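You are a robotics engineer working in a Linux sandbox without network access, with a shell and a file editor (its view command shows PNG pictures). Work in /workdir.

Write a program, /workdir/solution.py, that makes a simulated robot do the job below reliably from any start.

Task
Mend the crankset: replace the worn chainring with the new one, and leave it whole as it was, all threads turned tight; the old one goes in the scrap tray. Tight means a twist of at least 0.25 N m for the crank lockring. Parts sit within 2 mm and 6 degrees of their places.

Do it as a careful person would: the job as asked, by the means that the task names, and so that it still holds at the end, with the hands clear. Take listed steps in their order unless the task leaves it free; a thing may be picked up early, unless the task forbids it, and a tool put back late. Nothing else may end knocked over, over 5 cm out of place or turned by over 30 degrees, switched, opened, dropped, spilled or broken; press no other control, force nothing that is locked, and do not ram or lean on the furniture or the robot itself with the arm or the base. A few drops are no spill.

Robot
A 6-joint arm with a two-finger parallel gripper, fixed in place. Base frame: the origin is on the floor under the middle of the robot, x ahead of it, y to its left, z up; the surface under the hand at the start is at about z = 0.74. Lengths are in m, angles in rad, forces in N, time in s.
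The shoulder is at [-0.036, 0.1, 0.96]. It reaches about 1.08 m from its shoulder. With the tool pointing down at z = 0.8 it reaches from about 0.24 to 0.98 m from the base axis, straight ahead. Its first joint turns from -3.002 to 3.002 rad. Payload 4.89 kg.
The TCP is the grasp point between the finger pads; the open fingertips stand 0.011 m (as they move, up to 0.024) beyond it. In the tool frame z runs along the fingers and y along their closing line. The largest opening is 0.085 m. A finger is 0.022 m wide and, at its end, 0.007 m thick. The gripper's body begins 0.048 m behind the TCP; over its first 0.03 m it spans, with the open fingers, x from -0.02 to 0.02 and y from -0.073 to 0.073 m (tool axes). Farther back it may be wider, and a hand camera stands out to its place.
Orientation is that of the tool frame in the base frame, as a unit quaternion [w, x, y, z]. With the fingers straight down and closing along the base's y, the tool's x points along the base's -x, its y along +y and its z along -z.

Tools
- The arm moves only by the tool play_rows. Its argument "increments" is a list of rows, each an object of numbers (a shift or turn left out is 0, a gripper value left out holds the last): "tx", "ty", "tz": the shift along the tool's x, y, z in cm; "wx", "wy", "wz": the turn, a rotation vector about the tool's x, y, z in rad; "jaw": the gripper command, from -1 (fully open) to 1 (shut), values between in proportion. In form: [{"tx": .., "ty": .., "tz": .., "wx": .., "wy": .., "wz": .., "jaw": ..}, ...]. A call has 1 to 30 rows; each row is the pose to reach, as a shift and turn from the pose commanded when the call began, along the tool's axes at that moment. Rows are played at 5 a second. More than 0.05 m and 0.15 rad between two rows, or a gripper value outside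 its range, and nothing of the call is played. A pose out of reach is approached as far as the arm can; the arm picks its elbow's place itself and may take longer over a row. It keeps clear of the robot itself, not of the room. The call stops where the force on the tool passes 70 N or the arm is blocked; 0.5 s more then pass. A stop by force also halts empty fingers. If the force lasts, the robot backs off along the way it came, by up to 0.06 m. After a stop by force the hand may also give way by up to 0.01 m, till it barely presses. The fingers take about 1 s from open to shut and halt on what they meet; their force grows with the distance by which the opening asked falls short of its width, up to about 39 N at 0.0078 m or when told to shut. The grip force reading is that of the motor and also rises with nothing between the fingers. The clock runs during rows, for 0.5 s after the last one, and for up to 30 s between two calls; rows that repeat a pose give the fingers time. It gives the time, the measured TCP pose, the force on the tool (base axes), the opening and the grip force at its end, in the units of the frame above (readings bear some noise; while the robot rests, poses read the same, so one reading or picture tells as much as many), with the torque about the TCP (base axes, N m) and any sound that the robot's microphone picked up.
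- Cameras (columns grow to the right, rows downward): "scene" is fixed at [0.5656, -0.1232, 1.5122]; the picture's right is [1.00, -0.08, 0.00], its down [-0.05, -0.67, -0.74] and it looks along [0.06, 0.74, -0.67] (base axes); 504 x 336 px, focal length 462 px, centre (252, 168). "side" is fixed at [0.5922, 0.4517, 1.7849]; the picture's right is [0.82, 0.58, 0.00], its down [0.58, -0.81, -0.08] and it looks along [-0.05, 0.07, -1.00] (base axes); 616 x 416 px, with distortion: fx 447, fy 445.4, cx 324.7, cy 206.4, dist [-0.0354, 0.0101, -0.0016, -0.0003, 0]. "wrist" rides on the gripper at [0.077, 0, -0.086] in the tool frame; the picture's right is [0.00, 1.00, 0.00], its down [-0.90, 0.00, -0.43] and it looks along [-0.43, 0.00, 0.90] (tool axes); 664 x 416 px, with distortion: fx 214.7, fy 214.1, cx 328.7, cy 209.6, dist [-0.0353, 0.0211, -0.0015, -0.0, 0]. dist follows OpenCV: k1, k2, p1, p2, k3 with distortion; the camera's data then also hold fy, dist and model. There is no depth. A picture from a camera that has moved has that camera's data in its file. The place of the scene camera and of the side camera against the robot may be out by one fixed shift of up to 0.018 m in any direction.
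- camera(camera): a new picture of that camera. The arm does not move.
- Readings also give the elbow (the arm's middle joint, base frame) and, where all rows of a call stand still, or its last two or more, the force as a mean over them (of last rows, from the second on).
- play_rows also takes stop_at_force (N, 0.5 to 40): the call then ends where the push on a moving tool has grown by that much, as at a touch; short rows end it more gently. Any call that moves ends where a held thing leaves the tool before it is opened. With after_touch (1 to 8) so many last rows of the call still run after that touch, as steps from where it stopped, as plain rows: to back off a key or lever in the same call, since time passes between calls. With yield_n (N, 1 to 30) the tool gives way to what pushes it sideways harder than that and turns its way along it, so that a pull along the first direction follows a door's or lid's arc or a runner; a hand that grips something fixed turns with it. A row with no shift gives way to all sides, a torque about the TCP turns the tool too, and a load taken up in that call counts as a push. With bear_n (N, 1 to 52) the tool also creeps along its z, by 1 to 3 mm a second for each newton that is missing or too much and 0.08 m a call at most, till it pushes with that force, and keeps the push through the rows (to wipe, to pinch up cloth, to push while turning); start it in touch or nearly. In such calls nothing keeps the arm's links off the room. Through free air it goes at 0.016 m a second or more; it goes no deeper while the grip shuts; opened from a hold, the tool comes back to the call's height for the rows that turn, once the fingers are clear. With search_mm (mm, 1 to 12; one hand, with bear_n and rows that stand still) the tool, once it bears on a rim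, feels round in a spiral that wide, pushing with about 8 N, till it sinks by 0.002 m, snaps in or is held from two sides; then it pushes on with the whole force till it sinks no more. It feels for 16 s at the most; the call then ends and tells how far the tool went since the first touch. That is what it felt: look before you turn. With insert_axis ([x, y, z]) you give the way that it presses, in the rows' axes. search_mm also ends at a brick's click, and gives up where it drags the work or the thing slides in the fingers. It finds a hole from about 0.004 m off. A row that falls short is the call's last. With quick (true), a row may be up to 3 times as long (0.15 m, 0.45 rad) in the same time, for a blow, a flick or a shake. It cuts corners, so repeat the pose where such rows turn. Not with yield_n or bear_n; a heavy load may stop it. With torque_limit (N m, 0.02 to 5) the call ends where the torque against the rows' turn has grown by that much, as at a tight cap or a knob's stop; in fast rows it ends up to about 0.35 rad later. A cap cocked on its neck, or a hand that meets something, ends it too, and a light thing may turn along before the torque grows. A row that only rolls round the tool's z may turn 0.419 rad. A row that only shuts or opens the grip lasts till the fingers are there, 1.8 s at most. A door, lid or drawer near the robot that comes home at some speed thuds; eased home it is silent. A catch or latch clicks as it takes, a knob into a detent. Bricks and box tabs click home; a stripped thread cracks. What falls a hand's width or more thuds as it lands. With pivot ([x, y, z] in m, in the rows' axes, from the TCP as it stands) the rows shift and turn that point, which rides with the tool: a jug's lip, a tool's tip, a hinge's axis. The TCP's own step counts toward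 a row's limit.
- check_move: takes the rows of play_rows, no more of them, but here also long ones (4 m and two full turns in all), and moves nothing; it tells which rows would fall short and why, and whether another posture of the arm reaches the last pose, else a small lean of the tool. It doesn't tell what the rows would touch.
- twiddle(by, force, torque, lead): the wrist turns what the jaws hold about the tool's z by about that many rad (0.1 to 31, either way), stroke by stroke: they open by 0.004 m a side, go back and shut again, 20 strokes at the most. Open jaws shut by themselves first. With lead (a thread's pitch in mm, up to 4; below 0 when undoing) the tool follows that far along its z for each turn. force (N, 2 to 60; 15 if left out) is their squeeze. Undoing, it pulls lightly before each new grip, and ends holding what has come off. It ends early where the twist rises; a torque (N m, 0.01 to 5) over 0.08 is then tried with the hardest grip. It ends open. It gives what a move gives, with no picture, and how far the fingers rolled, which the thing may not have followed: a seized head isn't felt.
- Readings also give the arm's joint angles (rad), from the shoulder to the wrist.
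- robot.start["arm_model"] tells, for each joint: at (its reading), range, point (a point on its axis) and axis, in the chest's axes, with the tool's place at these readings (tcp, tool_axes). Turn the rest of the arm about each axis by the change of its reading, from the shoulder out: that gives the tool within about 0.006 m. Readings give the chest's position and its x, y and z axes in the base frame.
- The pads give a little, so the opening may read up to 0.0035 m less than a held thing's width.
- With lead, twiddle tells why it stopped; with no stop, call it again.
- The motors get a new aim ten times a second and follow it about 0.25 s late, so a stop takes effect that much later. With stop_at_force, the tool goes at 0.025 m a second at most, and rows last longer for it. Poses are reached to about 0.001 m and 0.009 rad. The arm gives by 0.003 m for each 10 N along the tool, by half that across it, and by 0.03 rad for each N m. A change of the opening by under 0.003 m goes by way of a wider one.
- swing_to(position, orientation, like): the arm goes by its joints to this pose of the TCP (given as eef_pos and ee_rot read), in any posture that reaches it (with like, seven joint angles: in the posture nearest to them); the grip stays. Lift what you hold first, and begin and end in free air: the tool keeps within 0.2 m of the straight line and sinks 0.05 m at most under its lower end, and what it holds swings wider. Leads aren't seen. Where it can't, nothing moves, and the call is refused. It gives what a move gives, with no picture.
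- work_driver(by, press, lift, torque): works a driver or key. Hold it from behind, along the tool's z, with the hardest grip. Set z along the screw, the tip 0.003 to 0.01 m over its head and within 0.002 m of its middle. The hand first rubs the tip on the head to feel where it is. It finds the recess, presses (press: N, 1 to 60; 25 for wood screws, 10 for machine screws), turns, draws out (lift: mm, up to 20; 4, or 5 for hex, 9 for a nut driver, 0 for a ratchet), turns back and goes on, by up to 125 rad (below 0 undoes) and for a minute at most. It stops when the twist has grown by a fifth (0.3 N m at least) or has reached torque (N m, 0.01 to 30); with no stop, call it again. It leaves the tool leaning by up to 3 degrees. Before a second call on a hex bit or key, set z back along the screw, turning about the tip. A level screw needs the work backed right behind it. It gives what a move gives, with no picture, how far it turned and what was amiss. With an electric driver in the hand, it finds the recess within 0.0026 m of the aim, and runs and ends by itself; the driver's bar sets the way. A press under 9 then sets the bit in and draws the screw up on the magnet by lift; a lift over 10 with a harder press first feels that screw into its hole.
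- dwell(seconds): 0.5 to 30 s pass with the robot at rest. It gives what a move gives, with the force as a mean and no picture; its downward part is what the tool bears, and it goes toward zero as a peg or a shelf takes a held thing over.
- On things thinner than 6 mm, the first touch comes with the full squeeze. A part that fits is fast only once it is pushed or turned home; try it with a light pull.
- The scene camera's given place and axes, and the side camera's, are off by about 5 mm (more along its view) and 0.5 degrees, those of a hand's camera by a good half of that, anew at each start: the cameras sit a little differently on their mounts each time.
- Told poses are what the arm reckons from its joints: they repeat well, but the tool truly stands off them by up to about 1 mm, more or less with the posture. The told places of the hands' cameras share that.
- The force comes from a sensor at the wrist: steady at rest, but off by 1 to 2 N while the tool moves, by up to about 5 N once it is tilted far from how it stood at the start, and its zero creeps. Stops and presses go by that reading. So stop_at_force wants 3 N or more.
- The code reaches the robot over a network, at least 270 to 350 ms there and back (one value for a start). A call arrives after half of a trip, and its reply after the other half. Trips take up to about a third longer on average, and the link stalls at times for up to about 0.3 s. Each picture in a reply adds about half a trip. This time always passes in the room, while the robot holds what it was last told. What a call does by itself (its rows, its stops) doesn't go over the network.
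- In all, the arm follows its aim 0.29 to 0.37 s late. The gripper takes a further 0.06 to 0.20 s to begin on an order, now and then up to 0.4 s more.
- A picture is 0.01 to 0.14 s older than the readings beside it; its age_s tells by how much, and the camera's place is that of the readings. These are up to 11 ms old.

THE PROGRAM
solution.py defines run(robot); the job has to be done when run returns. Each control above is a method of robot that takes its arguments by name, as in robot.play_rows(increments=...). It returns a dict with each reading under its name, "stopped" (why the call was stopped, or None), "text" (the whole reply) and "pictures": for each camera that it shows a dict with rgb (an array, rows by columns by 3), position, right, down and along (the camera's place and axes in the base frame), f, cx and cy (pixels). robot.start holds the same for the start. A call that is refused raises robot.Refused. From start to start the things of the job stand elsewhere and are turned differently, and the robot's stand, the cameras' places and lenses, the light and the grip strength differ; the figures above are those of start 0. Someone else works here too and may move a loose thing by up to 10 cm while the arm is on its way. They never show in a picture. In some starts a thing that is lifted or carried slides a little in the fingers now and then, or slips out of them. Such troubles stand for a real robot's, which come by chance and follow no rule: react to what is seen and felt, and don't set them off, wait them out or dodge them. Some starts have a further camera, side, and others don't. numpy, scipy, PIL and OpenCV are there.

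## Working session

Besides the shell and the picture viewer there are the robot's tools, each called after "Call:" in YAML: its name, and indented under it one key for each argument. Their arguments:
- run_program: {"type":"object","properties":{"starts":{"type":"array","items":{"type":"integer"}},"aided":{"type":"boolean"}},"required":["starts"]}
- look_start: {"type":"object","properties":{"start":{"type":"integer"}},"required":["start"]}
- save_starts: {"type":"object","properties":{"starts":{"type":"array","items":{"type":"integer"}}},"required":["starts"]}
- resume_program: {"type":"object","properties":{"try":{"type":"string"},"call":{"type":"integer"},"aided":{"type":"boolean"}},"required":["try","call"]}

Start 0 reads:
clock: 0.0
eef_pos: [0.3382, 0.4534, 1.039]
ee_rot: [0.0, -0.001, 1.0, 0.0]
force: [0.0, 0.0, 0.0]
wrist_torque: [0.0, 0.0, 0.0]
grip_width: 0.0853
grasp_force: 0.2
joint angles: [0.764, 0.086, 0.0, 1.751, 1.836, 1.571, 0.764]
elbow: [0.0812, 0.0301, 1.3829]
chest position: [-0.0001, -0.0002, 0.9599]
chest axes: [[1.0, 0.0004, 0.0], [-0.0004, 1.0, 0.0], [0.0, 0.0, 1.0]]
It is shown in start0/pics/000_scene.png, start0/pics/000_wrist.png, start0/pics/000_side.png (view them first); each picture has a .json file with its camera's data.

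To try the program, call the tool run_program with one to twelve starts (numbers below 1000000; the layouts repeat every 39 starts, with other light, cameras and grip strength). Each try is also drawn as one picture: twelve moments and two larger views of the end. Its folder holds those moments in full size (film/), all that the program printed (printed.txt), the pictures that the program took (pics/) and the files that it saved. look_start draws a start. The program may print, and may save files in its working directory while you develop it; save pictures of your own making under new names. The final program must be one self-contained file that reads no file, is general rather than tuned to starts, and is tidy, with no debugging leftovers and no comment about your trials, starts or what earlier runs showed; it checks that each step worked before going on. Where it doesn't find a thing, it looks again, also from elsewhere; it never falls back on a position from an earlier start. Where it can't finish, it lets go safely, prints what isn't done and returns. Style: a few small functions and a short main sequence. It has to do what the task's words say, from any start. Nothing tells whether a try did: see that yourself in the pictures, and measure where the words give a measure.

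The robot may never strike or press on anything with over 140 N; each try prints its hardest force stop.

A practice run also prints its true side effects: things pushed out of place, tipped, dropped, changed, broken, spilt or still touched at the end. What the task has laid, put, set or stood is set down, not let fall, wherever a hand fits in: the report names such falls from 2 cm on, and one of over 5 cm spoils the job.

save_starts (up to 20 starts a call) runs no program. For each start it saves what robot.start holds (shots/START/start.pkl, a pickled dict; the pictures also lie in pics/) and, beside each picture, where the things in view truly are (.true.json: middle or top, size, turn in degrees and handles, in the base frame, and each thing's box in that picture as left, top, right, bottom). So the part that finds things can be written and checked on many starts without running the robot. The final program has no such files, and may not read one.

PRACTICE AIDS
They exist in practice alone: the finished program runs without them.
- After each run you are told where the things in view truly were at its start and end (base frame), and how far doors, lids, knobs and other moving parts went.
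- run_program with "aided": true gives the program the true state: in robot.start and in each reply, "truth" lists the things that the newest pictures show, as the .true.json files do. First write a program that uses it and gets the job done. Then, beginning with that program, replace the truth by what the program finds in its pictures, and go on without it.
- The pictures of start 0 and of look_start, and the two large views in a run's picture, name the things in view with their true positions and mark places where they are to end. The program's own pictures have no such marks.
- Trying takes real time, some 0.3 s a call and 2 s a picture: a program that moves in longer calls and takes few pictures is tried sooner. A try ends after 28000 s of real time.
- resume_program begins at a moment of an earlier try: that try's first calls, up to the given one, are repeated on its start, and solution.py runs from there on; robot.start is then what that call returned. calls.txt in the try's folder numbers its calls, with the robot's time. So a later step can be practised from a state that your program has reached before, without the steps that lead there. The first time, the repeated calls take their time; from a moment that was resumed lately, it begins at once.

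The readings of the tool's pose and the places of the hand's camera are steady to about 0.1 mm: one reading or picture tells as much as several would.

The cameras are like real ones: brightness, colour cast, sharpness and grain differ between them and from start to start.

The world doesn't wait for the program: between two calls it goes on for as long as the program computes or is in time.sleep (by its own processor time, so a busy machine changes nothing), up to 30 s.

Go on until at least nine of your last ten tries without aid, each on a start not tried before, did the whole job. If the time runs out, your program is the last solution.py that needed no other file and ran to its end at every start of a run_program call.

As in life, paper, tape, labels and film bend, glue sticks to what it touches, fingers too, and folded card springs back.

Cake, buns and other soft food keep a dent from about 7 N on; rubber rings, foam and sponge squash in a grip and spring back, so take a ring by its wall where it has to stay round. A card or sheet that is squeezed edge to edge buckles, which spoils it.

```bash
cd /workdir; ls -laR . | head -50; cat start0/pics/*.json; nproc; python3 -V
```

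```text
.:
total 16
drwxr-xr-x  4 agent agent 4096 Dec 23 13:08 .
drwxr-xr-x 22 root  root  4096 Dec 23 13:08 ..
drwxr-xr-x  2 agent agent 4096 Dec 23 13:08 pics
drwxr-xr-x  3 agent agent 4096 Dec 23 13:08 start0

./pics:
total 8
drwxr-xr-x 2 agent agent 4096 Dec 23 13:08 .
drwxr-xr-x 4 agent agent 4096 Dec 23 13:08 ..

./start0:
total 12
drwxr-xr-x 3 agent agent 4096 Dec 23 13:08 .
drwxr-xr-x 4 agent agent 4096 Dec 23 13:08 ..
drwxr-xr-x 2 agent agent 4096 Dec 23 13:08 pics

./start0/pics:
total 992
drwxr-xr-x 2 agent agent   4096 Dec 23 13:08 .
drwxr-xr-x 3 agent agent   4096 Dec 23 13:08 ..
-rw-r--r-- 1 agent agent    196 Jan  1  1970 000_scene.json
-rw-r--r-- 1 agent agent 235949 Jan  1  1970 000_scene.png
-rw-r--r-- 1 agent agent    275 Jan  1  1970 000_side.json
-rw-r--r-- 1 agent agent 319877 Jan  1  1970 000_side.png
-rw-r--r-- 1 agent agent    273 Jan  1  1970 000_wrist.json
-rw-r--r-- 1 agent agent 433914 Jan  1  1970 000_wrist.png
{"position": [0.5656, -0.1232, 1.5122], "right": [0.9967, -0.0811, 0.0], "down": [-0.0545, -0.6702, -0.7402], "along": [0.06, 0.7377, -0.6724], "f": 461.6, "cx": 252.0, "cy": 168.0, "age_s": 0.12}{"position": [0.5922, 0.4517, 1.7849], "right": [0.816, 0.578, 0.0], "down": [0.5761, -0.8133, -0.0816], "along": [-0.0472, 0.0666, -0.9967], "f": 447.0, "cx": 324.7, "cy": 206.4, "fy": 445.4, "dist": [-0.0354, 0.0101, -0.0016, -0.0003, 0], "model": "radial", "age_s": 0.116}{"position": [0.2621, 0.4532, 1.1254], "right": [-0.0034, 1.0, -0.0009], "down": [0.9024, 0.0035, 0.4308], "along": [0.4308, 0.0007, -0.9024], "f": 214.7, "cx": 328.7, "cy": 209.6, "fy": 214.1, "dist": [-0.0353, 0.0211, -0.0015, -0.0, 0], "model": "radial", "age_s": 0.114}2
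Python 3.13.15
```

View /workdir/start0/pics/000_scene.png

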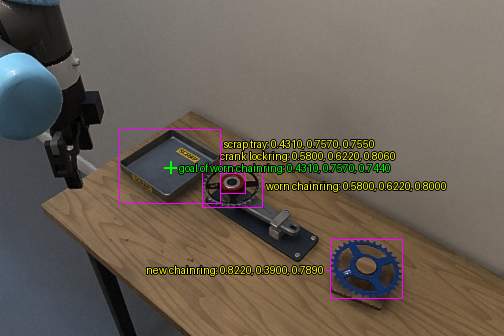

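View /workdir/start0/pics/000_wrist.png

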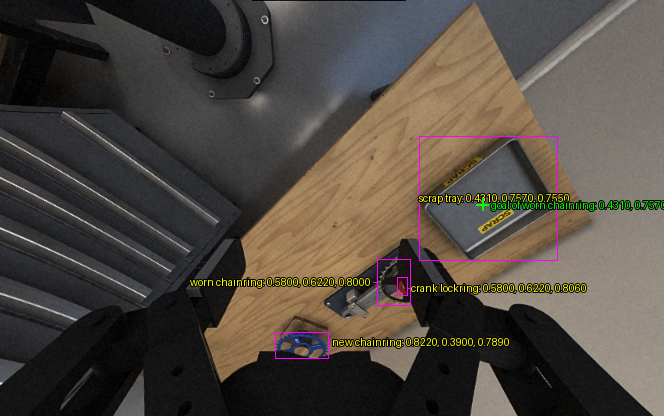

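View /workdir/start0/pics/000_side.png

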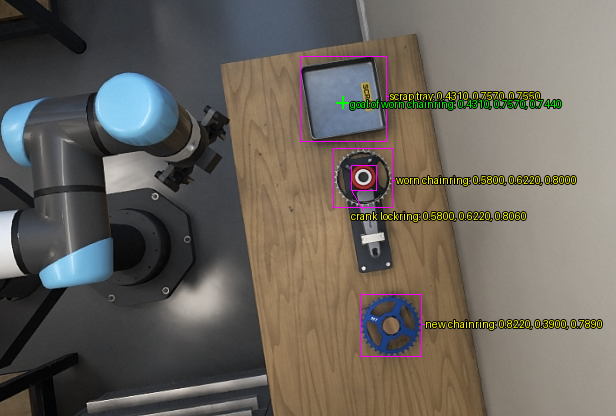

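Call:
save_starts:
  starts: [0,1,2,3,4,5,6,7,8,9,10,11,12,13,14,15,16,17,18,19]

```text
shots/0: start.pkl, pics/000_scene.true.json, pics/000_wrist.true.json, pics/000_side.true.json
shots/1: start.pkl, pics/000_scene.true.json, pics/000_wrist.true.json, pics/000_side.true.json
shots/2: start.pkl, pics/000_scene.true.json, pics/000_wrist.true.json, pics/000_side.true.json
shots/3: start.pkl, pics/000_scene.true.json, pics/000_wrist.true.json, pics/000_side.true.json
shots/4: start.pkl, pics/000_scene.true.json, pics/000_wrist.true.json, pics/000_side.true.json
shots/5: start.pkl, pics/000_scene.true.json, pics/000_wrist.true.json, pics/000_side.true.json
shots/6: start.pkl, pics/000_scene.true.json, pics/000_wrist.true.json, pics/000_side.true.json
shots/7: start.pkl, pics/000_scene.true.json, pics/000_wrist.true.json, pics/000_side.true.json
shots/8: start.pkl, pics/000_scene.true.json, pics/000_wrist.true.json, pics/000_side.true.json
shots/9: start.pkl, pics/000_scene.true.json, pics/000_wrist.true.json, pics/000_side.true.json
shots/10: start.pkl, pics/000_scene.true.json, pics/000_wrist.true.json, pics/000_side.true.json
shots/11: start.pkl, pics/000_scene.true.json, pics/000_wrist.true.json, pics/000_side.true.json
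shots/12: start.pkl, pics/000_scene.true.json, pics/000_wrist.true.json, pics/000_side.true.json
shots/13: start.pkl, pics/000_scene.true.json, pics/000_wrist.true.json, pics/000_side.true.json
shots/14: start.pkl, pics/000_scene.true.json, pics/000_wrist.true.json, pics/000_side.true.json
shots/15: start.pkl, pics/000_scene.true.json, pics/000_wrist.true.json, pics/000_side.true.json
shots/16: start.pkl, pics/000_scene.true.json, pics/000_wrist.true.json, pics/000_side.true.json
shots/17: start.pkl, pics/000_scene.true.json, pics/000_wrist.true.json, pics/000_side.true.json
shots/18: start.pkl, pics/000_scene.true.json, pics/000_wrist.true.json, pics/000_side.true.json
shots/19: start.pkl, pics/000_scene.true.json, pics/000_wrist.true.json, pics/000_side.true.json
```

```bash
cd /workdir; ls -R shots | head -40; cat shots/0/pics/*.true.json; python3 -c "
import pickle
d=pickle.load(open('shots/0/start.pkl','rb'))
for k,v in d.items():
    if k!='pictures': print(k,v)
for k,v in d['pictures'].items():
    print(k,{a:(b if a!='rgb' else b.shape) for a,b in v.items()})
"
```

```text
shots:
0
1
10
11
12
13
14
15
16
17
18
19
2
3
4
5
6
7
8
9

shots/0:
pics
start.pkl

shots/0/pics:
000_scene.json
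000_scene.png
000_scene.true.json
000_side.json
000_side.png
000_side.true.json
000_wrist.json
000_wrist.png
000_wrist.true.json

shots/1:
pics
start.pkl
{"time_s": 0.0, "things": [{"name": "new chainring", "centre": [0.822, 0.39, 0.789], "size": [0.135, 0.135, 0.004], "yaw": -30.0, "tilt": 0, "foot_top_z": [0.787, 0.791], "box": [330, 239, 402, 298]}, {"name": "crank lockring", "centre": [0.58, 0.622, 0.806], "size": [0.055, 0.055, 0.009], "yaw": -45.0, "tilt": 0, "foot_top_z": [0.802, 0.811], "box": [220, 173, 245, 193]}, {"name": "worn chainring", "centre": [0.58, 0.622, 0.8], "size": [0.135, 0.135, 0.004], "yaw": -45.0, "tilt": 0, "foot_top_z": [0.798, 0.802], "box": [202, 165, 262, 207]}, {"name": "scrap tray", "top": [0.431, 0.757, 0.744], "size": [0.17, 0.17], "yaw": -45.0}, {"name": "scrap tray", "centre": [0.431, 0.757, 0.755], "size": [0.18, 0.18, 0.03], "yaw": -45.0, "tilt": 0, "foot_top_z": [0.74, 0.77], "box": [119, 129, 220, 203]}]}{"time_s": 0.0, "things": [{"name": "new chainring", "centre": [0.822, 0.39, 0.789], "size": [0.135, 0.135, 0.004], "yaw": -30.0, "tilt": 0, "foot_top_z": [0.787, 0.791], "box": [360, 294, 421, 356]}, {"name": "crank lockring", "centre": [0.58, 0.622, 0.806], "size": [0.055, 0.055, 0.009], "yaw": -45.0, "tilt": 0, "foot_top_z": [0.802, 0.811], "box": [351, 165, 376, 190]}, {"name": "worn chainring", "centre": [0.58, 0.622, 0.8], "size": [0.135, 0.135, 0.004], "yaw": -45.0, "tilt": 0, "foot_top_z": [0.798, 0.802], "box": [333, 148, 392, 207]}, {"name": "scrap tray", "top": [0.431, 0.757, 0.744], "size": [0.17, 0.17], "yaw": -45.0}, {"name": "scrap tray", "centre": [0.431, 0.757, 0.755], "size": [0.18, 0.18, 0.03], "yaw": -45.0, "tilt": 0, "foot_top_z": [0.74, 0.77], "box": [300, 56, 386, 141]}]}{"time_s": 0.0, "things": [{"name":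 "new chainring", "centre": [0.822, 0.39, 0.789], "size": [0.135, 0.135, 0.004], "yaw": -30.0, "tilt": 0, "foot_top_z": [0.787, 0.791], "box": [275, 332, 328, 358]}, {"name": "crank lockring", "centre": [0.58, 0.622, 0.806], "size": [0.055, 0.055, 0.009], "yaw": -45.0, "tilt": 0, "foot_top_z": [0.802, 0.811], "box": [397, 277, 407, 295]}, {"name": "worn chainring", "centre": [0.58, 0.622, 0.8], "size": [0.135, 0.135, 0.004], "yaw": -45.0, "tilt": 0, "foot_top_z": [0.798, 0.802], "box": [377, 259, 410, 305]}, {"name": "scrap tray", "top": [0.431, 0.757, 0.744], "size": [0.17, 0.17], "yaw": -45.0}, {"name": "scrap tray", "centre": [0.431, 0.757, 0.755], "size": [0.18, 0.18, 0.03], "yaw": -45.0, "tilt": 0, "foot_top_z": [0.74, 0.77], "box": [419, 136, 557, 260]}]}stopped None
text clock: 0.0
eef_pos: [0.3382, 0.4534, 1.039]
ee_rot: [0.0, -0.001, 1.0, 0.0]
force: [0.0, 0.0, 0.0]
wrist_torque: [0.0, 0.0, 0.0]
grip_width: 0.0853
grasp_force: 0.2
joint angles: [0.764, 0.086, 0.0, 1.751, 1.836, 1.571, 0.764]
elbow: [0.0812, 0.0301, 1.3829]
chest position: [-0.0001, -0.0002, 0.9599]
chest axes: [[1.0, 0.0004, 0.0], [-0.0004, 1.0, 0.0], [0.0, 0.0, 1.0]]
clock 0.0
eef_pos [0.3382, 0.4534, 1.039]
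ee_rot [0.0, -0.001, 1.0, 0.0]
force [0.0, 0.0, 0.0]
wrist_torque [0.0, 0.0, 0.0]
grip_width 0.0853
grasp_force 0.2
joint angles [0.764, 0.086, 0.0, 1.751, 1.836, 1.571, 0.764]
elbow [0.0812, 0.0301, 1.3829]
chest position [-0.0001, -0.0002, 0.9599]
chest axes [[1.0, 0.0004, 0.0], [-0.0004, 1.0, 0.0], [0.0, 0.0, 1.0]]
arm_model {'at': [0.76515, 0.08535, 0.0, 1.74987, 1.83574, 1.57097, 0.76358], 'range': [[-2.96706, 2.96706], [-1.65806, 1.95477], [0.0, 0.0], [0.03491, 2.86234], [-1.15192, 4.76475], [-2.96706, 2.96706], [-3.05433, 3.05433]], 'point': [[0.06, 0.0, 0.0], [-0.0356, 0.0995, 0.0], [-0.0356, 0.0995, 0.0], [0.0813, 0.0302, 0.4235], [0.3542, 0.2922, 0.321], [0.2662, 0.3838, 0.321], [0.3384, 0.4531, 0.221]], 'axis': [[0.0, 0.0, 1.0], [-0.6927, 0.7213, 0.0], [0.0, 0.0, 0.0], [-0.6927, 0.7213, 0.0], [0.6927, -0.7213, 0.0], [-0.7213, -0.6927, -0.0004], [0.0004, 0.0002, -1.0]], 'slides': [False, False, False, False, False, False, False], 'tcp': [0.3384, 0.4531, 0.079], 'tool_axes': [[-1.0, -0.0015, -0.0004], [-0.0015, 1.0, 0.0002], [0.0004, 0.0002, -1.0]]}
scene {'position': array([ 0.5656, -0.1232,  1.5122]), 'right': array([ 0.9967, -0.0811,  0.    ]), 'down': array([-0.0545, -0.6702, -0.7402]), 'along': array([ 0.06  ,  0.7377, -0.6724]), 'f': 461.6, 'cx': 252.0, 'cy': 168.0, 'age_s': 0.12, 'rgb': (336, 504, 3)}
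wrist {'position': array([0.2621, 0.4532, 1.1254]), 'right': array([-3.4e-03,  1.0e+00, -9.0e-04]), 'down': array([0.9024, 0.0035, 0.4308]), 'along': array([ 4.308e-01,  7.000e-04, -9.024e-01]), 'f': 214.7, 'cx': 328.7, 'cy': 209.6, 'fy': 214.1, 'dist': array([-0.0353,  0.0211, -0.0015, -0.    ,  0.    ]), 'model': 'radial', 'age_s': 0.114, 'rgb': (416, 664, 3)}
side {'position': array([0.5922, 0.4517, 1.7849]), 'right': array([0.816, 0.578, 0.   ]), 'down': array([ 0.5761, -0.8133, -0.0816]), 'along': array([-0.0472,  0.0666, -0.9967]), 'f': 447.0, 'cx': 324.7, 'cy': 206.4, 'fy': 445.4, 'dist': array([-0.0354,  0.0101, -0.0016, -0.0003,  0.    ]), 'model': 'radial', 'age_s': 0.116, 'rgb': (416, 616, 3)}
```

Call:
save_starts:
  starts: [20,21,22,23,24,25,26,27,28,29,30,31,32,33,34,35,36,37,38,39]

```text
shots/20: start.pkl, pics/000_scene.true.json, pics/000_wrist.true.json, pics/000_side.true.json
shots/21: start.pkl, pics/000_scene.true.json, pics/000_wrist.true.json, pics/000_side.true.json
shots/22: start.pkl, pics/000_scene.true.json, pics/000_wrist.true.json, pics/000_side.true.json
shots/23: start.pkl, pics/000_scene.true.json, pics/000_wrist.true.json, pics/000_side.true.json
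shots/24: start.pkl, pics/000_scene.true.json, pics/000_wrist.true.json, pics/000_side.true.json
shots/25: start.pkl, pics/000_scene.true.json, pics/000_wrist.true.json, pics/000_side.true.json
shots/26: start.pkl, pics/000_scene.true.json, pics/000_wrist.true.json, pics/000_side.true.json
shots/27: start.pkl, pics/000_scene.true.json, pics/000_wrist.true.json, pics/000_side.true.json
shots/28: start.pkl, pics/000_scene.true.json, pics/000_wrist.true.json, pics/000_side.true.json
shots/29: start.pkl, pics/000_scene.true.json, pics/000_wrist.true.json, pics/000_side.true.json
shots/30: start.pkl, pics/000_scene.true.json, pics/000_wrist.true.json, pics/000_side.true.json
shots/31: start.pkl, pics/000_scene.true.json, pics/000_wrist.true.json, pics/000_side.true.json
shots/32: start.pkl, pics/000_scene.true.json, pics/000_wrist.true.json, pics/000_side.true.json
shots/33: start.pkl, pics/000_scene.true.json, pics/000_wrist.true.json, pics/000_side.true.json
shots/34: start.pkl, pics/000_scene.true.json, pics/000_wrist.true.json, pics/000_side.true.json
shots/35: start.pkl, pics/000_scene.true.json, pics/000_wrist.true.json, pics/000_side.true.json
shots/36: start.pkl, pics/000_scene.true.json, pics/000_wrist.true.json, pics/000_side.true.json
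shots/37: start.pkl, pics/000_scene.true.json, pics/000_wrist.true.json, pics/000_side.true.json
shots/38: start.pkl, pics/000_scene.true.json, pics/000_wrist.true.json, pics/000_side.true.json
shots/39: start.pkl, pics/000_scene.true.json, pics/000_wrist.true.json, pics/000_side.true.json
```

```bash
cd /workdir; mkdir -p dev; cat > dev/common.py <<'E'
import pickle, json, glob, numpy as np, cv2
def load(s):
    d=pickle.load(open(f'/workdir/shots/{s}/start.pkl','rb'))
    t={}
    for f in glob.glob(f'/workdir/shots/{s}/pics/*.true.json'):
        for th in json.load(open(f))['things']:
            if 'centre' in th: t[th['name']]=th
    return d,t
E
python3 -c "
import sys; sys.path.insert(0,'dev')
from common import *
ims=[]
for s in range(40):
    d,t=load(s)
    print(s,list(d['pictures']),d['eef_pos'],d['ee_rot'],d['chest position'], [ (p['rgb'].shape[:2],p['f']) for p in d['pictures'].values()])
    for k,v in t.items(): print('    ',k,v['centre'],v['size'],v['yaw'],v['foot_top_z'])
    ims.append(cv2.resize(d['pictures']['scene']['rgb'],(504,336)))
for j in range(0,40,12):
    a=ims[j:j+12]; a+= [a[0]*0]*(12-len(a))
    cv2.imwrite(f'dev/m{j}.png',np.vstack([np.hstack(a[i:i+3]) for i in range(0,12,3)])[...,::-1])
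"
```

```text
0 ['scene', 'wrist', 'side'] [0.3382, 0.4534, 1.039] [0.0, -0.001, 1.0, 0.0] [-0.0001, -0.0002, 0.9599] [((336, 504), 461.6), ((416, 664), 214.7), ((416, 616), 447.0)]
     new chainring [0.822, 0.39, 0.789] [0.135, 0.135, 0.004] -30.0 [0.787, 0.791]
     crank lockring [0.58, 0.622, 0.806] [0.055, 0.055, 0.009] -45.0 [0.802, 0.811]
     worn chainring [0.58, 0.622, 0.8] [0.135, 0.135, 0.004] -45.0 [0.798, 0.802]
     scrap tray [0.431, 0.757, 0.755] [0.18, 0.18, 0.03] -45.0 [0.74, 0.77]
1 ['scene', 'wrist', 'side'] [0.3681, 0.4068, 1.0782] [0.0, 0.0, 1.0, 0.0] [0.0001, 0.0, 0.9598] [((336, 504), 461.6), ((416, 664), 214.7), ((416, 616), 450.8)]
     new chainring [0.795, 0.504, 0.789] [0.135, 0.135, 0.004] -49.0 [0.787, 0.791]
     crank lockring [0.544, 0.587, 0.806] [0.055, 0.055, 0.009] -45.0 [0.802, 0.811]
     worn chainring [0.544, 0.587, 0.8] [0.135, 0.135, 0.004] -45.0 [0.798, 0.802]
2 ['scene', 'wrist', 'side'] [0.1704, 0.5582, 1.0852] [0.0, 0.0, 1.0, 0.0] [-0.0001, 0.0001, 0.9599] [((336, 504), 339.9), ((416, 664), 214.7), ((416, 616), 559.3)]
     new chainring [0.675, 0.477, 0.789] [0.135, 0.135, 0.004] -64.0 [0.787, 0.791]
     crank lockring [0.474, 0.728, 0.806] [0.055, 0.055, 0.009] -45.0 [0.802, 0.811]
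     worn chainring [0.474, 0.728, 0.8] [0.135, 0.135, 0.004] -45.0 [0.798, 0.802]
3 ['scene', 'wrist', 'side'] [0.5335, 0.3248, 1.061] [0.0, 0.0, 1.0, 0.0] [-0.0, 0.0002, 0.9603] [((336, 504), 338.5), ((416, 664), 214.7), ((416, 616), 418.6)]
     new chainring [0.617, 0.263, 0.789] [0.135, 0.135, 0.004] -65.0 [0.787, 0.791]
     crank lockring [0.474, 0.587, 0.806] [0.055, 0.055, 0.009] -45.0 [0.802, 0.811]
     worn chainring [0.474, 0.587, 0.8] [0.135, 0.135, 0.004] -45.0 [0.798, 0.802]
     ring stand [0.617, 0.263, 0.767] [0.1, 0.1, 0.055] -65.0 [0.74, 0.795]
4 ['scene', 'wrist', 'side'] [0.1504, 0.5591, 1.0759] [0.0, 0.0, 1.0, 0.0] [-0.0, -0.0001, 0.96] [((336, 504), 359.7), ((416, 664), 214.7), ((416, 616), 454.2)]
     new chainring [0.535, 0.424, 0.789] [0.135, 0.135, 0.004] -39.0 [0.787, 0.791]
     crank lockring [0.438, 0.693, 0.806] [0.055, 0.055, 0.009] -45.0 [0.802, 0.811]
     worn chainring [0.438, 0.693, 0.8] [0.135, 0.135, 0.004] -45.0 [0.798, 0.802]
     scrap tray [0.29, 0.827, 0.755] [0.18, 0.18, 0.03] -45.0 [0.74, 0.77]
5 ['scene', 'wrist', 'side'] [0.382, 0.2572, 1.073] [0.0, 0.0, 1.0, 0.0] [0.0, 0.0001, 0.9601] [((336, 504), 403.7), ((416, 664), 214.7), ((416, 616), 559.3)]
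     new chainring [0.822, 0.549, 0.789] [0.135, 0.135, 0.004] -79.0 [0.787, 0.791]
     crank lockring [0.58, 0.693, 0.806] [0.055, 0.055, 0.009] -45.0 [0.802, 0.811]
     worn chainring [0.58, 0.693, 0.8] [0.135, 0.135, 0.004] -45.0 [0.798, 0.802]
6 ['scene', 'wrist', 'side'] [-0.1001, 0.5767, 1.0496] [0.0, -0.001, 1.0, 0.001] [0.0002, 0.0002, 0.9601] [((336, 504), 311.1), ((416, 664), 214.7), ((416, 616), 559.3)]
     new chainring [0.559, 0.427, 0.789] [0.135, 0.135, 0.004] -17.0 [0.787, 0.791]
     crank lockring [0.438, 0.693, 0.806] [0.055, 0.055, 0.009] -45.0 [0.802, 0.811]
     worn chainring [0.438, 0.693, 0.8] [0.135, 0.135, 0.004] -45.0 [0.798, 0.802]
7 ['scene', 'wrist', 'side'] [0.0926, 0.5261, 1.0907] [0.001, 0.0, 1.0, -0.001] [-0.0002, -0.0, 0.96] [((336, 504), 431.9), ((416, 664), 214.7), ((416, 616), 414.5)]
     new chainring [0.813, 0.458, 0.789] [0.135, 0.135, 0.004] -37.0 [0.787, 0.791]
     crank lockring [0.58, 0.622, 0.806] [0.055, 0.055, 0.009] -45.0 [0.802, 0.811]
     worn chainring [0.58, 0.622, 0.8] [0.135, 0.135, 0.004] -45.0 [0.798, 0.802]
8 ['scene', 'wrist', 'side'] [-0.0004, 0.4571, 1.0565] [0.0, 0.0, 1.0, 0.0] [0.0001, -0.0001, 0.96] [((336, 504), 327.2), ((416, 664), 214.7), ((416, 616), 517.1)]
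     new chainring [0.55, 0.49, 0.789] [0.135, 0.135, 0.004] -49.0 [0.787, 0.791]
     crank lockring [0.474, 0.728, 0.806] [0.055, 0.055, 0.009] -45.0 [0.802, 0.811]
     worn chainring [0.474, 0.728, 0.8] [0.135, 0.135, 0.004] -45.0 [0.798, 0.802]
9 ['scene', 'wrist', 'side'] [0.4868, 0.3805, 1.0825] [0.0, 0.0, 1.0, 0.0] [-0.0001, 0.0, 0.96] [((336, 504), 461.6), ((416, 664), 214.7), ((416, 616), 559.3)]
     new chainring [0.614, 0.418, 0.789] [0.135, 0.135, 0.004] -19.0 [0.787, 0.791]
     crank lockring [0.509, 0.693, 0.806] [0.055, 0.055, 0.009] -45.0 [0.802, 0.811]
     worn chainring [0.509, 0.693, 0.8] [0.135, 0.135, 0.004] -45.0 [0.798, 0.802]
     ring stand [0.614, 0.418, 0.767] [0.1, 0.1, 0.055] -19.0 [0.74, 0.795]
10 ['scene', 'wrist', 'side'] [0.4132, 0.1797, 1.0175] [0.0, 0.0, 1.0, 0.0] [-0.0001, -0.0, 0.9601] [((336, 504), 388.7), ((416, 664), 214.7), ((416, 616), 559.3)]
     new chainring [0.791, 0.414, 0.789] [0.135, 0.135, 0.004] -8.0 [0.787, 0.791]
     crank lockring [0.544, 0.658, 0.806] [0.055, 0.055, 0.009] -45.0 [0.802, 0.811]
     worn chainring [0.544, 0.658, 0.8] [0.135, 0.135, 0.004] -45.0 [0.798, 0.802]Traceback (most recent call last):
  File "<string>", line 8, in <module>
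    for k,v in t.items(): print('    ',k,v['centre'],v['size'],v['yaw'],v['foot_top_z'])
                                                     ~^^^^^^^^
KeyError: 'size'
```

```bash
cd /workdir; cat shots/10/pics/*.true.json; echo; sed -i "s/if 'centre' in th:/if 'centre' in th and 'size' in th:/" dev/common.py
python3 -c "
import sys; sys.path.insert(0,'dev')
from common import *
ims=[]
for s in range(40):
    d,t=load(s)
    print(s,len(d['pictures']),d['eef_pos'],' | '.join(f\"{k[:5]} {v['centre']} {v['yaw']}\" for k,v in t.items() if k[:4] not in('worn','ring')), set(tuple(v['size']) for v in t.values())-{(.135,.135,.004),(.055,.055,.009),(.18,.18,.03),(.1,.1,.055)})
    ims.append(cv2.resize(d['pictures']['scene']['rgb'],(504,336)))
for j in range(0,40,12):
    a=ims[j:j+12]; a+= [a[0]*0]*(12-len(a))
    cv2.imwrite(f'dev/m{j}.png',np.vstack([np.hstack(a[i:i+3]) for i in range(0,12,3)])[...,::-1])
"
```

```text
{"time_s": 0.0, "things": [{"name": "new chainring", "centre": [0.791, 0.414, 0.789], "size": [0.135, 0.135, 0.004], "yaw": -8.0, "tilt": 0, "foot_top_z": [0.787, 0.791], "box": [195, 115, 238, 135]}, {"name": "crank lockring", "centre": [0.544, 0.658, 0.806], "size": [0.055, 0.055, 0.009], "yaw": -45.0, "tilt": 0, "foot_top_z": [0.802, 0.811], "box": [168, 177, 192, 194]}, {"name": "worn chainring", "centre": [0.544, 0.658, 0.8], "size": [0.135, 0.135, 0.004], "yaw": -45.0, "tilt": 0, "foot_top_z": [0.798, 0.802], "box": [152, 172, 208, 206]}, {"name": "scrap tray", "top": [0.396, 0.792, 0.744], "size": [0.17, 0.17], "yaw": -45.0}, {"name": "left catch", "centre": [0.62, -0.181, 1.078], "handles": [[0.612, -0.174, 1.097]], "moves": "turns", "axis": [-0.71, -0.71, 0.0], "pivot": [0.628, -0.19, 1.055], "now": 0.1, "shut_open": [0.0, 70.0], "box": [401, 6, 412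, 22]}]}{"time_s": 0.0, "things": [{"name": "new chainring", "centre": [0.791, 0.414, 0.789], "size": [0.135, 0.135, 0.004], "yaw": -8.0, "tilt": 0, "foot_top_z": [0.787, 0.791], "box": [407, 87, 477, 154]}, {"name": "crank lockring", "centre": [0.544, 0.658, 0.806], "size": [0.055, 0.055, 0.009], "yaw": -45.0, "tilt": 0, "foot_top_z": [0.802, 0.811], "box": [255, 154, 285, 183]}, {"name": "worn chainring", "centre": [0.544, 0.658, 0.8], "size": [0.135, 0.135, 0.004], "yaw": -45.0, "tilt": 0, "foot_top_z": [0.798, 0.802], "box": [235, 135, 306, 204]}, {"name": "scrap tray", "top": [0.396, 0.792, 0.744], "size": [0.17, 0.17], "yaw": -45.0}, {"name": "left catch", "centre": [0.62, -0.181, 1.078], "handles": [[0.612, -0.174, 1.097]], "moves": "turns", "axis": [-0.71, -0.71, 0.0], "pivot": [0.628, -0.19, 1.055], "now": 0.1, "shut_open": [0.0, 70.0]}]}{"time_s": 0.0, "things": [{"name": "new chainring", "centre": [0.791, 0.414, 0.789], "size": [0.135, 0.135, 0.004], "yaw": -8.0, "tilt": 0, "foot_top_z": [0.787, 0.791], "box": [401, 312, 432, 347]}, {"name": "crank lockring", "centre": [0.544, 0.658, 0.806], "size": [0.055, 0.055, 0.009], "yaw": -45.0, "tilt": 0, "foot_top_z": [0.802, 0.811], "box": [590, 228, 639, 258]}, {"name": "worn chainring", "centre": [0.544, 0.658, 0.8], "size": [0.135, 0.135, 0.004], "yaw": -45.0, "tilt": 0, "foot_top_z": [0.798, 0.802], "box": [562, 205, 665, 273]}, {"name": "scrap tray", "top": [0.396, 0.792, 0.744], "size": [0.17, 0.17], "yaw": -45.0}, {"name": "left catch", "centre": [0.62, -0.181, 1.078], "handles": [[0.612, -0.174, 1.097]], "moves": "turns", "axis": [-0.71, -0.71, 0.0], "pivot": [0.628, -0.19, 1.055], "now": 0.1, "shut_open": [0.0, 70.0]}]}
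0 3 [0.3382, 0.4534, 1.039] new c [0.822, 0.39, 0.789] -30.0 | crank [0.58, 0.622, 0.806] -45.0 | scrap [0.431, 0.757, 0.755] -45.0 set()
1 3 [0.3681, 0.4068, 1.0782] new c [0.795, 0.504, 0.789] -49.0 | crank [0.544, 0.587, 0.806] -45.0 set()
2 3 [0.1704, 0.5582, 1.0852] new c [0.675, 0.477, 0.789] -64.0 | crank [0.474, 0.728, 0.806] -45.0 set()
3 3 [0.5335, 0.3248, 1.061] new c [0.617, 0.263, 0.789] -65.0 | crank [0.474, 0.587, 0.806] -45.0 set()
4 3 [0.1504, 0.5591, 1.0759] new c [0.535, 0.424, 0.789] -39.0 | crank [0.438, 0.693, 0.806] -45.0 | scrap [0.29, 0.827, 0.755] -45.0 set()
5 3 [0.382, 0.2572, 1.073] new c [0.822, 0.549, 0.789] -79.0 | crank [0.58, 0.693, 0.806] -45.0 set()
6 3 [-0.1001, 0.5767, 1.0496] new c [0.559, 0.427, 0.789] -17.0 | crank [0.438, 0.693, 0.806] -45.0 set()
7 3 [0.0926, 0.5261, 1.0907] new c [0.813, 0.458, 0.789] -37.0 | crank [0.58, 0.622, 0.806] -45.0 set()
8 3 [-0.0004, 0.4571, 1.0565] new c [0.55, 0.49, 0.789] -49.0 | crank [0.474, 0.728, 0.806] -45.0 set()
9 3 [0.4868, 0.3805, 1.0825] new c [0.614, 0.418, 0.789] -19.0 | crank [0.509, 0.693, 0.806] -45.0 set()
10 3 [0.4132, 0.1797, 1.0175] new c [0.791, 0.414, 0.789] -8.0 | crank [0.544, 0.658, 0.806] -45.0 set()
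11 3 [0.473, 0.3005, 1.0391] new c [0.761, 0.339, 0.789] -37.0 | crank [0.544, 0.587, 0.806] -45.0 set()
12 3 [0.0746, 0.5062, 1.0965] new c [0.752, 0.439, 0.789] -70.0 | crank [0.58, 0.693, 0.806] -45.0 set()
13 3 [-0.0237, 0.4462, 1.105] new c [0.666, 0.451, 0.789] -22.0 | crank [0.474, 0.728, 0.806] -45.0 set()
14 3 [0.1317, 0.5001, 1.0355] new c [0.694, 0.272, 0.789] -10.0 | crank [0.544, 0.587, 0.806] -45.0 | scrap [0.396, 0.721, 0.755] -45.0 set()
15 3 [0.2704, 0.4922, 1.0888] new c [0.577, 0.327, 0.789] -27.0 | crank [0.474, 0.587, 0.806] -45.0 | scrap [0.325, 0.721, 0.755] -45.0 set()
16 3 [0.6118, 0.1017, 1.0876] new c [0.82, 0.416, 0.789] -58.0 | crank [0.615, 0.658, 0.806] -45.0 set()
17 3 [0.4577, 0.4496, 1.0922] new c [0.702, 0.501, 0.789] -8.0 | crank [0.473, 0.729, 0.806] -45.0 set()
18 3 [0.5144, 0.2228, 1.006] new c [0.848, 0.41, 0.789] -68.0 | crank [0.58, 0.552, 0.806] -45.0 set()
19 3 [0.3055, 0.3886, 1.0683] new c [0.712, 0.405, 0.789] -31.0 | crank [0.438, 0.622, 0.806] -45.0 set()
20 3 [0.2821, 0.3952, 1.0967] new c [0.591, 0.448, 0.789] -20.0 | crank [0.509, 0.693, 0.806] -45.0 set()
21 3 [0.259, 0.4152, 1.1076] new c [0.722, 0.317, 0.789] -38.0 | crank [0.544, 0.587, 0.806] -45.0 set()
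22 3 [0.5652, 0.2288, 1.1086] new c [0.896, 0.46, 0.789] -75.0 | crank [0.615, 0.658, 0.806] -45.0 set()
23 3 [0.3392, 0.3399, 1.0599] new c [0.651, 0.429, 0.789] -51.0 | crank [0.474, 0.658, 0.806] -45.0 set()
24 3 [0.4446, 0.256, 1.086] new c [0.688, 0.416, 0.789] -17.0 | crank [0.544, 0.728, 0.806] -45.0 set()
25 3 [0.332, 0.4002, 1.0913] new c [0.658, 0.264, 0.789] -37.0 | crank [0.509, 0.552, 0.806] -45.0 | scrap [0.361, 0.686, 0.755] -45.0 set()
26 3 [0.0515, 0.5644, 1.0618] new c [0.552, 0.491, 0.789] -37.0 | crank [0.474, 0.728, 0.806] -45.0 set()
27 3 [0.5835, 0.1601, 1.0307] new c [0.808, 0.407, 0.789] -43.0 | crank [0.544, 0.587, 0.806] -45.0 set()
28 3 [0.549, 0.1512, 1.0255] new c [0.852, 0.382, 0.789] -62.0 | crank [0.58, 0.552, 0.806] -45.0 set()
29 3 [0.6141, 0.0677, 1.1059] new c [0.751, 0.556, 0.789] -30.0 | crank [0.509, 0.693, 0.806] -45.0 | tool  [0.586, -0.303, 1.022] -135.0 {(0.4, 0.214, 0.124)}
30 3 [0.042, 0.5263, 1.0841] new c [0.73, 0.409, 0.789] -51.0 | crank [0.544, 0.658, 0.806] -45.0 set()
31 3 [0.0124, 0.576, 1.0466] new c [0.681, 0.426, 0.789] -38.0 | crank [0.651, 0.622, 0.806] -45.0 set()
32 3 [0.065, 0.5276, 1.0971] new c [0.671, 0.397, 0.789] -27.0 | crank [0.544, 0.658, 0.806] -45.0 set()
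33 3 [0.2834, 0.5497, 1.0904] new c [0.866, 0.423, 0.789] -50.0 | crank [0.615, 0.658, 0.806] -45.0 set()
34 3 [0.5828, 0.2575, 1.0526] new c [0.81, 0.413, 0.789] -25.0 | crank [0.544, 0.587, 0.806] -45.0 set()
35 3 [0.557, 0.0592, 1.0588] new c [0.697, 0.417, 0.789] -35.0 | crank [0.474, 0.658, 0.806] -45.0 | tool  [0.551, -0.339, 1.022] -135.0 {(0.4, 0.214, 0.124)}
36 3 [0.5518, 0.0978, 1.0897] new c [0.671, 0.488, 0.789] -81.0 | crank [0.473, 0.729, 0.806] -45.0 | tool  [0.551, -0.268, 1.022] -135.0 {(0.4, 0.214, 0.124)}
37 3 [0.2869, 0.3376, 1.107] new c [0.833, 0.322, 0.789] -27.0 | crank [0.651, 0.622, 0.806] -45.0 set()
38 3 [0.1296, 0.6057, 1.0568] new c [0.801, 0.433, 0.789] -47.0 | crank [0.58, 0.622, 0.806] -45.0 set()
39 3 [0.1018, 0.6161, 1.0537] new c [0.822, 0.389, 0.789] -30.0 | crank [0.58, 0.622, 0.806] -45.0 set()
```

View /workdir/dev/m0.png

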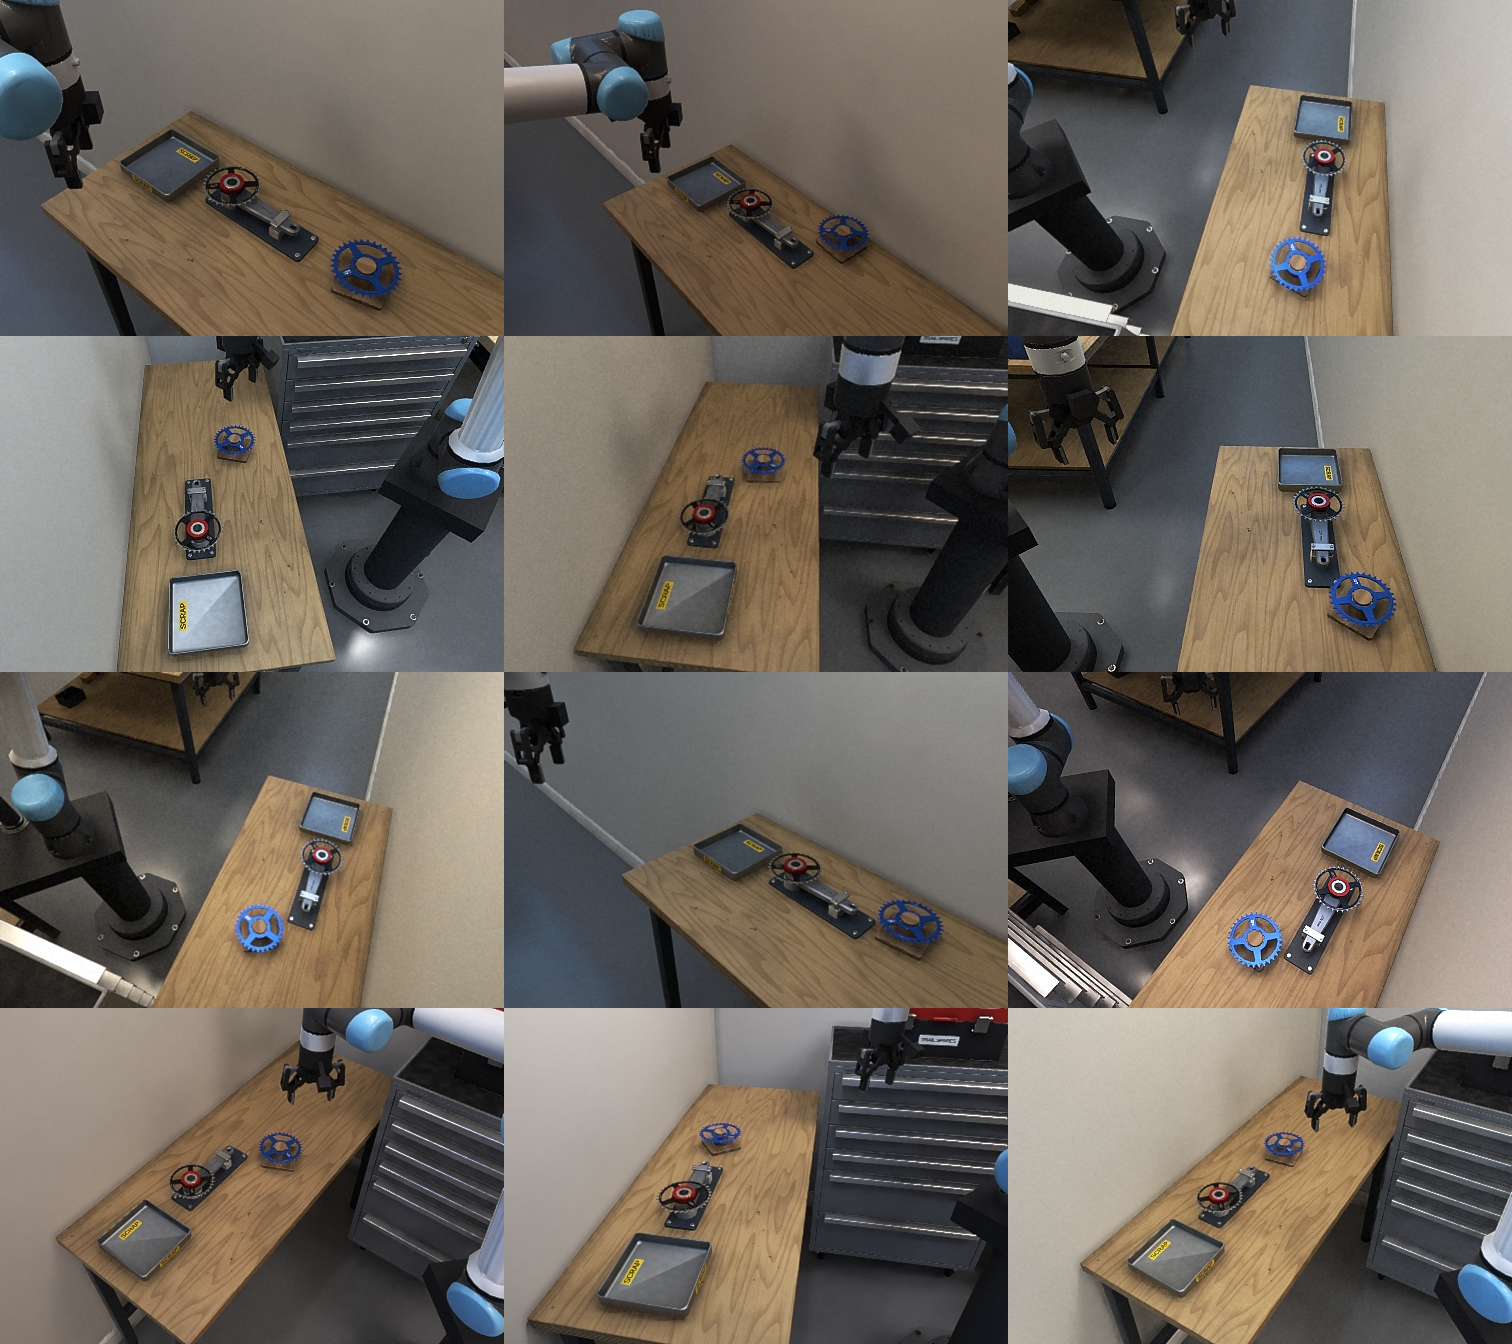

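```bash
cd /workdir; cat > dev/base.py <<'E'
import numpy as np, cv2, pickle
from scipy.spatial.transform import Rotation as Rot

def rot_of(q):
    return Rot.from_quat([q[1], q[2], q[3], q[0]]).as_matrix()

def down(yaw, tilt=0.0):
    """Tool pointing down, its x axis (camera side) at heading yaw."""
    c, s = np.cos(yaw), np.sin(yaw)
    return np.array([[c, s, 0], [s, -c, 0], [0, 0, -1.0]]) @ Rot.from_rotvec([0, tilt, 0]).as_matrix()

class Arm:
    def __init__(self, robot):
        self.robot = robot; self.take(robot.start); self.n=0
    def take(self, r):
        self.r = r; self.p = np.array(r['eef_pos']); self.R = rot_of(r['ee_rot']); return r
    def move(self, p, R=None, jaw=None, step=0.04, **kw):
        R = self.R if R is None else R
        for _ in range(4):
            d = self.R.T @ (np.array(p) - self.p); w = Rot.from_matrix(self.R.T @ R).as_rotvec()
            n = int(max(np.linalg.norm(d) / step, np.linalg.norm(w) / 0.14)) + 1
            rows = []
            for i in range(1, min(n, 30) + 1):
                row = dict(zip(('tx', 'ty', 'tz', 'wx', 'wy', 'wz'), map(float, np.r_[d * 100, w] * i / n)))
                if jaw is not None: row['jaw'] = jaw
                rows.append(row)
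            r = self.take(self.robot.play_rows(increments=rows, **kw))
            if n <= 30 or r['stopped']: break
        return r
    def jaw(self, j):
        return self.take(self.robot.play_rows(increments=[{'jaw': j}]))
    def snap(self, name, cam='wrist'):
        r = self.robot.camera(camera=cam)
        pickle.dump(dict(r, p=self.p, R=self.R), open(name + '.pkl', 'wb'))
        return r
def truth(r, name):
    return [t for t in r['truth'] if t['name'] == name][0]
E
cat dev/base.py > solution.py; cat >> solution.py <<'E'
CAM=np.array([0.077,0,-0.086])
def run(robot):
    a=Arm(robot)
    print(robot.start['truth'])
    L=np.array(truth(robot.start,'crank lockring')['centre']); N=np.array(truth(robot.start,'new chainring')['centre'])
    k=0
    for C,nm in((L,'L'),(N,'N')):
        r=a.move(C+[0,0,.15],down(np.radians(225)))
        print(r['text'], list(r), list(r['pictures']))
        for yaw,tilt,dist in((225,25.5,.15),(225,0,.14),(225,-25,.16),(135,25.5,.15),(135,-25,.16),(300,-25,.16)):
            R=down(np.radians(yaw),np.radians(tilt))
            al=R@np.array([-.43,0,.9])
            p=C-al*dist-R@CAM
            print(yaw,tilt,p)
            a.move(p+[0,0,.03],R); r=a.move(p,R); print(r['eef_pos'],r['joint angles'],r['stopped'])
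            r=a.snap(f'{nm}{k}'); k+=1
        print(r['text'],r['truth'])
        a.move(C+[0,0,.15],down(np.radians(225)))
E
```

```text
(no output)
```

Call:
run_program:
  starts: [0]
  aided: true

```text
start 0: the program ran to its end; ended at 62 s after 40 calls; force stops 0; side effects: none; picture: runs/003_start0/film.png
truly, at the start (base frame, m): new chainring middle [0.822, 0.39, 0.789], turned -30.0 degrees; crank lockring middle [0.58, 0.622, 0.806], turned -45.0 degrees; worn chainring middle [0.58, 0.622, 0.8], turned -45.0 degrees; scrap tray top [0.431, 0.757, 0.744], turned -45.0 degrees; scrap tray middle [0.431, 0.757, 0.755], turned -45.0 degrees
truly, at the end (base frame, m): new chainring middle [0.822, 0.39, 0.789], turned -30.0 degrees; crank lockring middle [0.58, 0.622, 0.806], turned -45.0 degrees; worn chainring middle [0.58, 0.622, 0.8], turned -45.0 degrees; scrap tray top [0.431, 0.757, 0.744], turned -45.0 degrees; ring stand middle [0.822, 0.39, 0.767], turned -30.0 degrees
.135, 0.004], 'yaw': -45.0, 'tilt': 0, 'foot_top_z': [0.798, 0.802]}, {'name': 'scrap tray', 'top': [0.431, 0.757, 0.744], 'size': [0.17, 0.17], 'yaw': -45.0}, {'name': 'scrap tray', 'centre': [0.431, 0.757, 0.755], 'size': [0.18, 0.18, 0.03], 'yaw': -45.0, 'tilt': 0, 'foot_top_z': [0.74, 0.77]}, {'name': 'ring stand', 'centre': [0.822, 0.39, 0.767], 'size': [0.1, 0.1, 0.055], 'yaw': -30.0, 'tilt': 0, 'foot_top_z': [0.74, 0.795]}]
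clock: 34.0
eef_pos: [0.8219, 0.3891, 0.9379]
ee_rot: [0.001, -0.383, 0.924, 0.0]
force: [-0.2, -0.3, 0.1]
wrist_torque: [0.04, -0.03, 0.0]
grip_width: 0.0853
grasp_force: 0.0
joint angles: [0.314, 0.979, 0.0, 0.635, 1.616, 1.571, -0.471]
elbow: [0.3929, 0.1158, 1.197]
joints allow a turn about the tool's z of: [3.491, -2.443]
chest position: [-0.0001, -0.0002, 0.9599]
chest axes: [[1.0, -0.0002, 0.0], [0.0002, 1.0, 0.0], [0.0, 0.0, 1.0]] ['stopped', 'text', 'clock', 'eef_pos', 'ee_rot', 'force', 'wrist_torque', 'grip_width', 'grasp_force', 'joint angles', 'elbow', "joints allow a turn about the tool's z of", 'chest position', 'chest axes', 'truth', 'pictures'] []
225 25.5 [0.84489425 0.41289425 0.82784529]
[0.8279, 0.397, 0.9077] [0.34, 1.26, 0.0, 0.129, 1.253, 1.639, -0.44] None
225 0 [0.83387939 0.40187939 0.829     ]
[0.8338, 0.4019, 0.829] [0.325, 1.094, 0.0, 0.695, 1.792, 1.569, -0.463] None
225 -25 [0.80992252 0.37792252 0.84503132]
[0.8098, 0.3782, 0.8447] [0.244, 0.831, 0.0, 1.332, 2.539, 1.354, -0.504] None
135 25.5 [0.84489425 0.36710575 0.82784529]
[0.8452, 0.3676, 0.8277] [0.182, 1.297, 0.0, 0.281, 1.312, 1.21, 0.911] None
135 -25 [0.80992252 0.40207748 0.84503132]
[0.8098, 0.4017, 0.8449] [0.449, 0.986, 0.0, 0.963, 2.096, 1.986, 1.208] None
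300 -25 [0.83054007 0.37520817 0.84503132]
[0.8313, 0.3758, 0.8458] [0.18, 1.094, 0.0, 0.668, 1.604, 1.157, -1.943] None
taken [{'name': 'new chainring', 'centre': [0.822, 0.39, 0.789], 'size': [0.135, 0.135, 0.004], 'yaw': -30.0, 'tilt': 0, 'foot_top_z': [0.787, 0.791]}, {'name': 'crank lockring', 'centre': [0.58, 0.622, 0.806], 'size': [0.055, 0.055, 0.009], 'yaw': -45.0, 'tilt': 0, 'foot_top_z': [0.802, 0.811]}, {'name': 'worn chainring', 'centre': [0.58, 0.622, 0.8], 'size': [0.135, 0.135, 0.004], 'yaw': -45.0, 'tilt': 0, 'foot_top_z': [0.798, 0.802]}, {'name': 'scrap tray', 'top': [0.431, 0.757, 0.744], 'size': [0.17, 0.17], 'yaw': -45.0}, {'name': 'ring stand', 'centre': [0.822, 0.39, 0.767], 'size': [0.1, 0.1, 0.055], 'yaw': -30.0, 'tilt': 0, 'foot_top_z': [0.74, 0.795]}]
```

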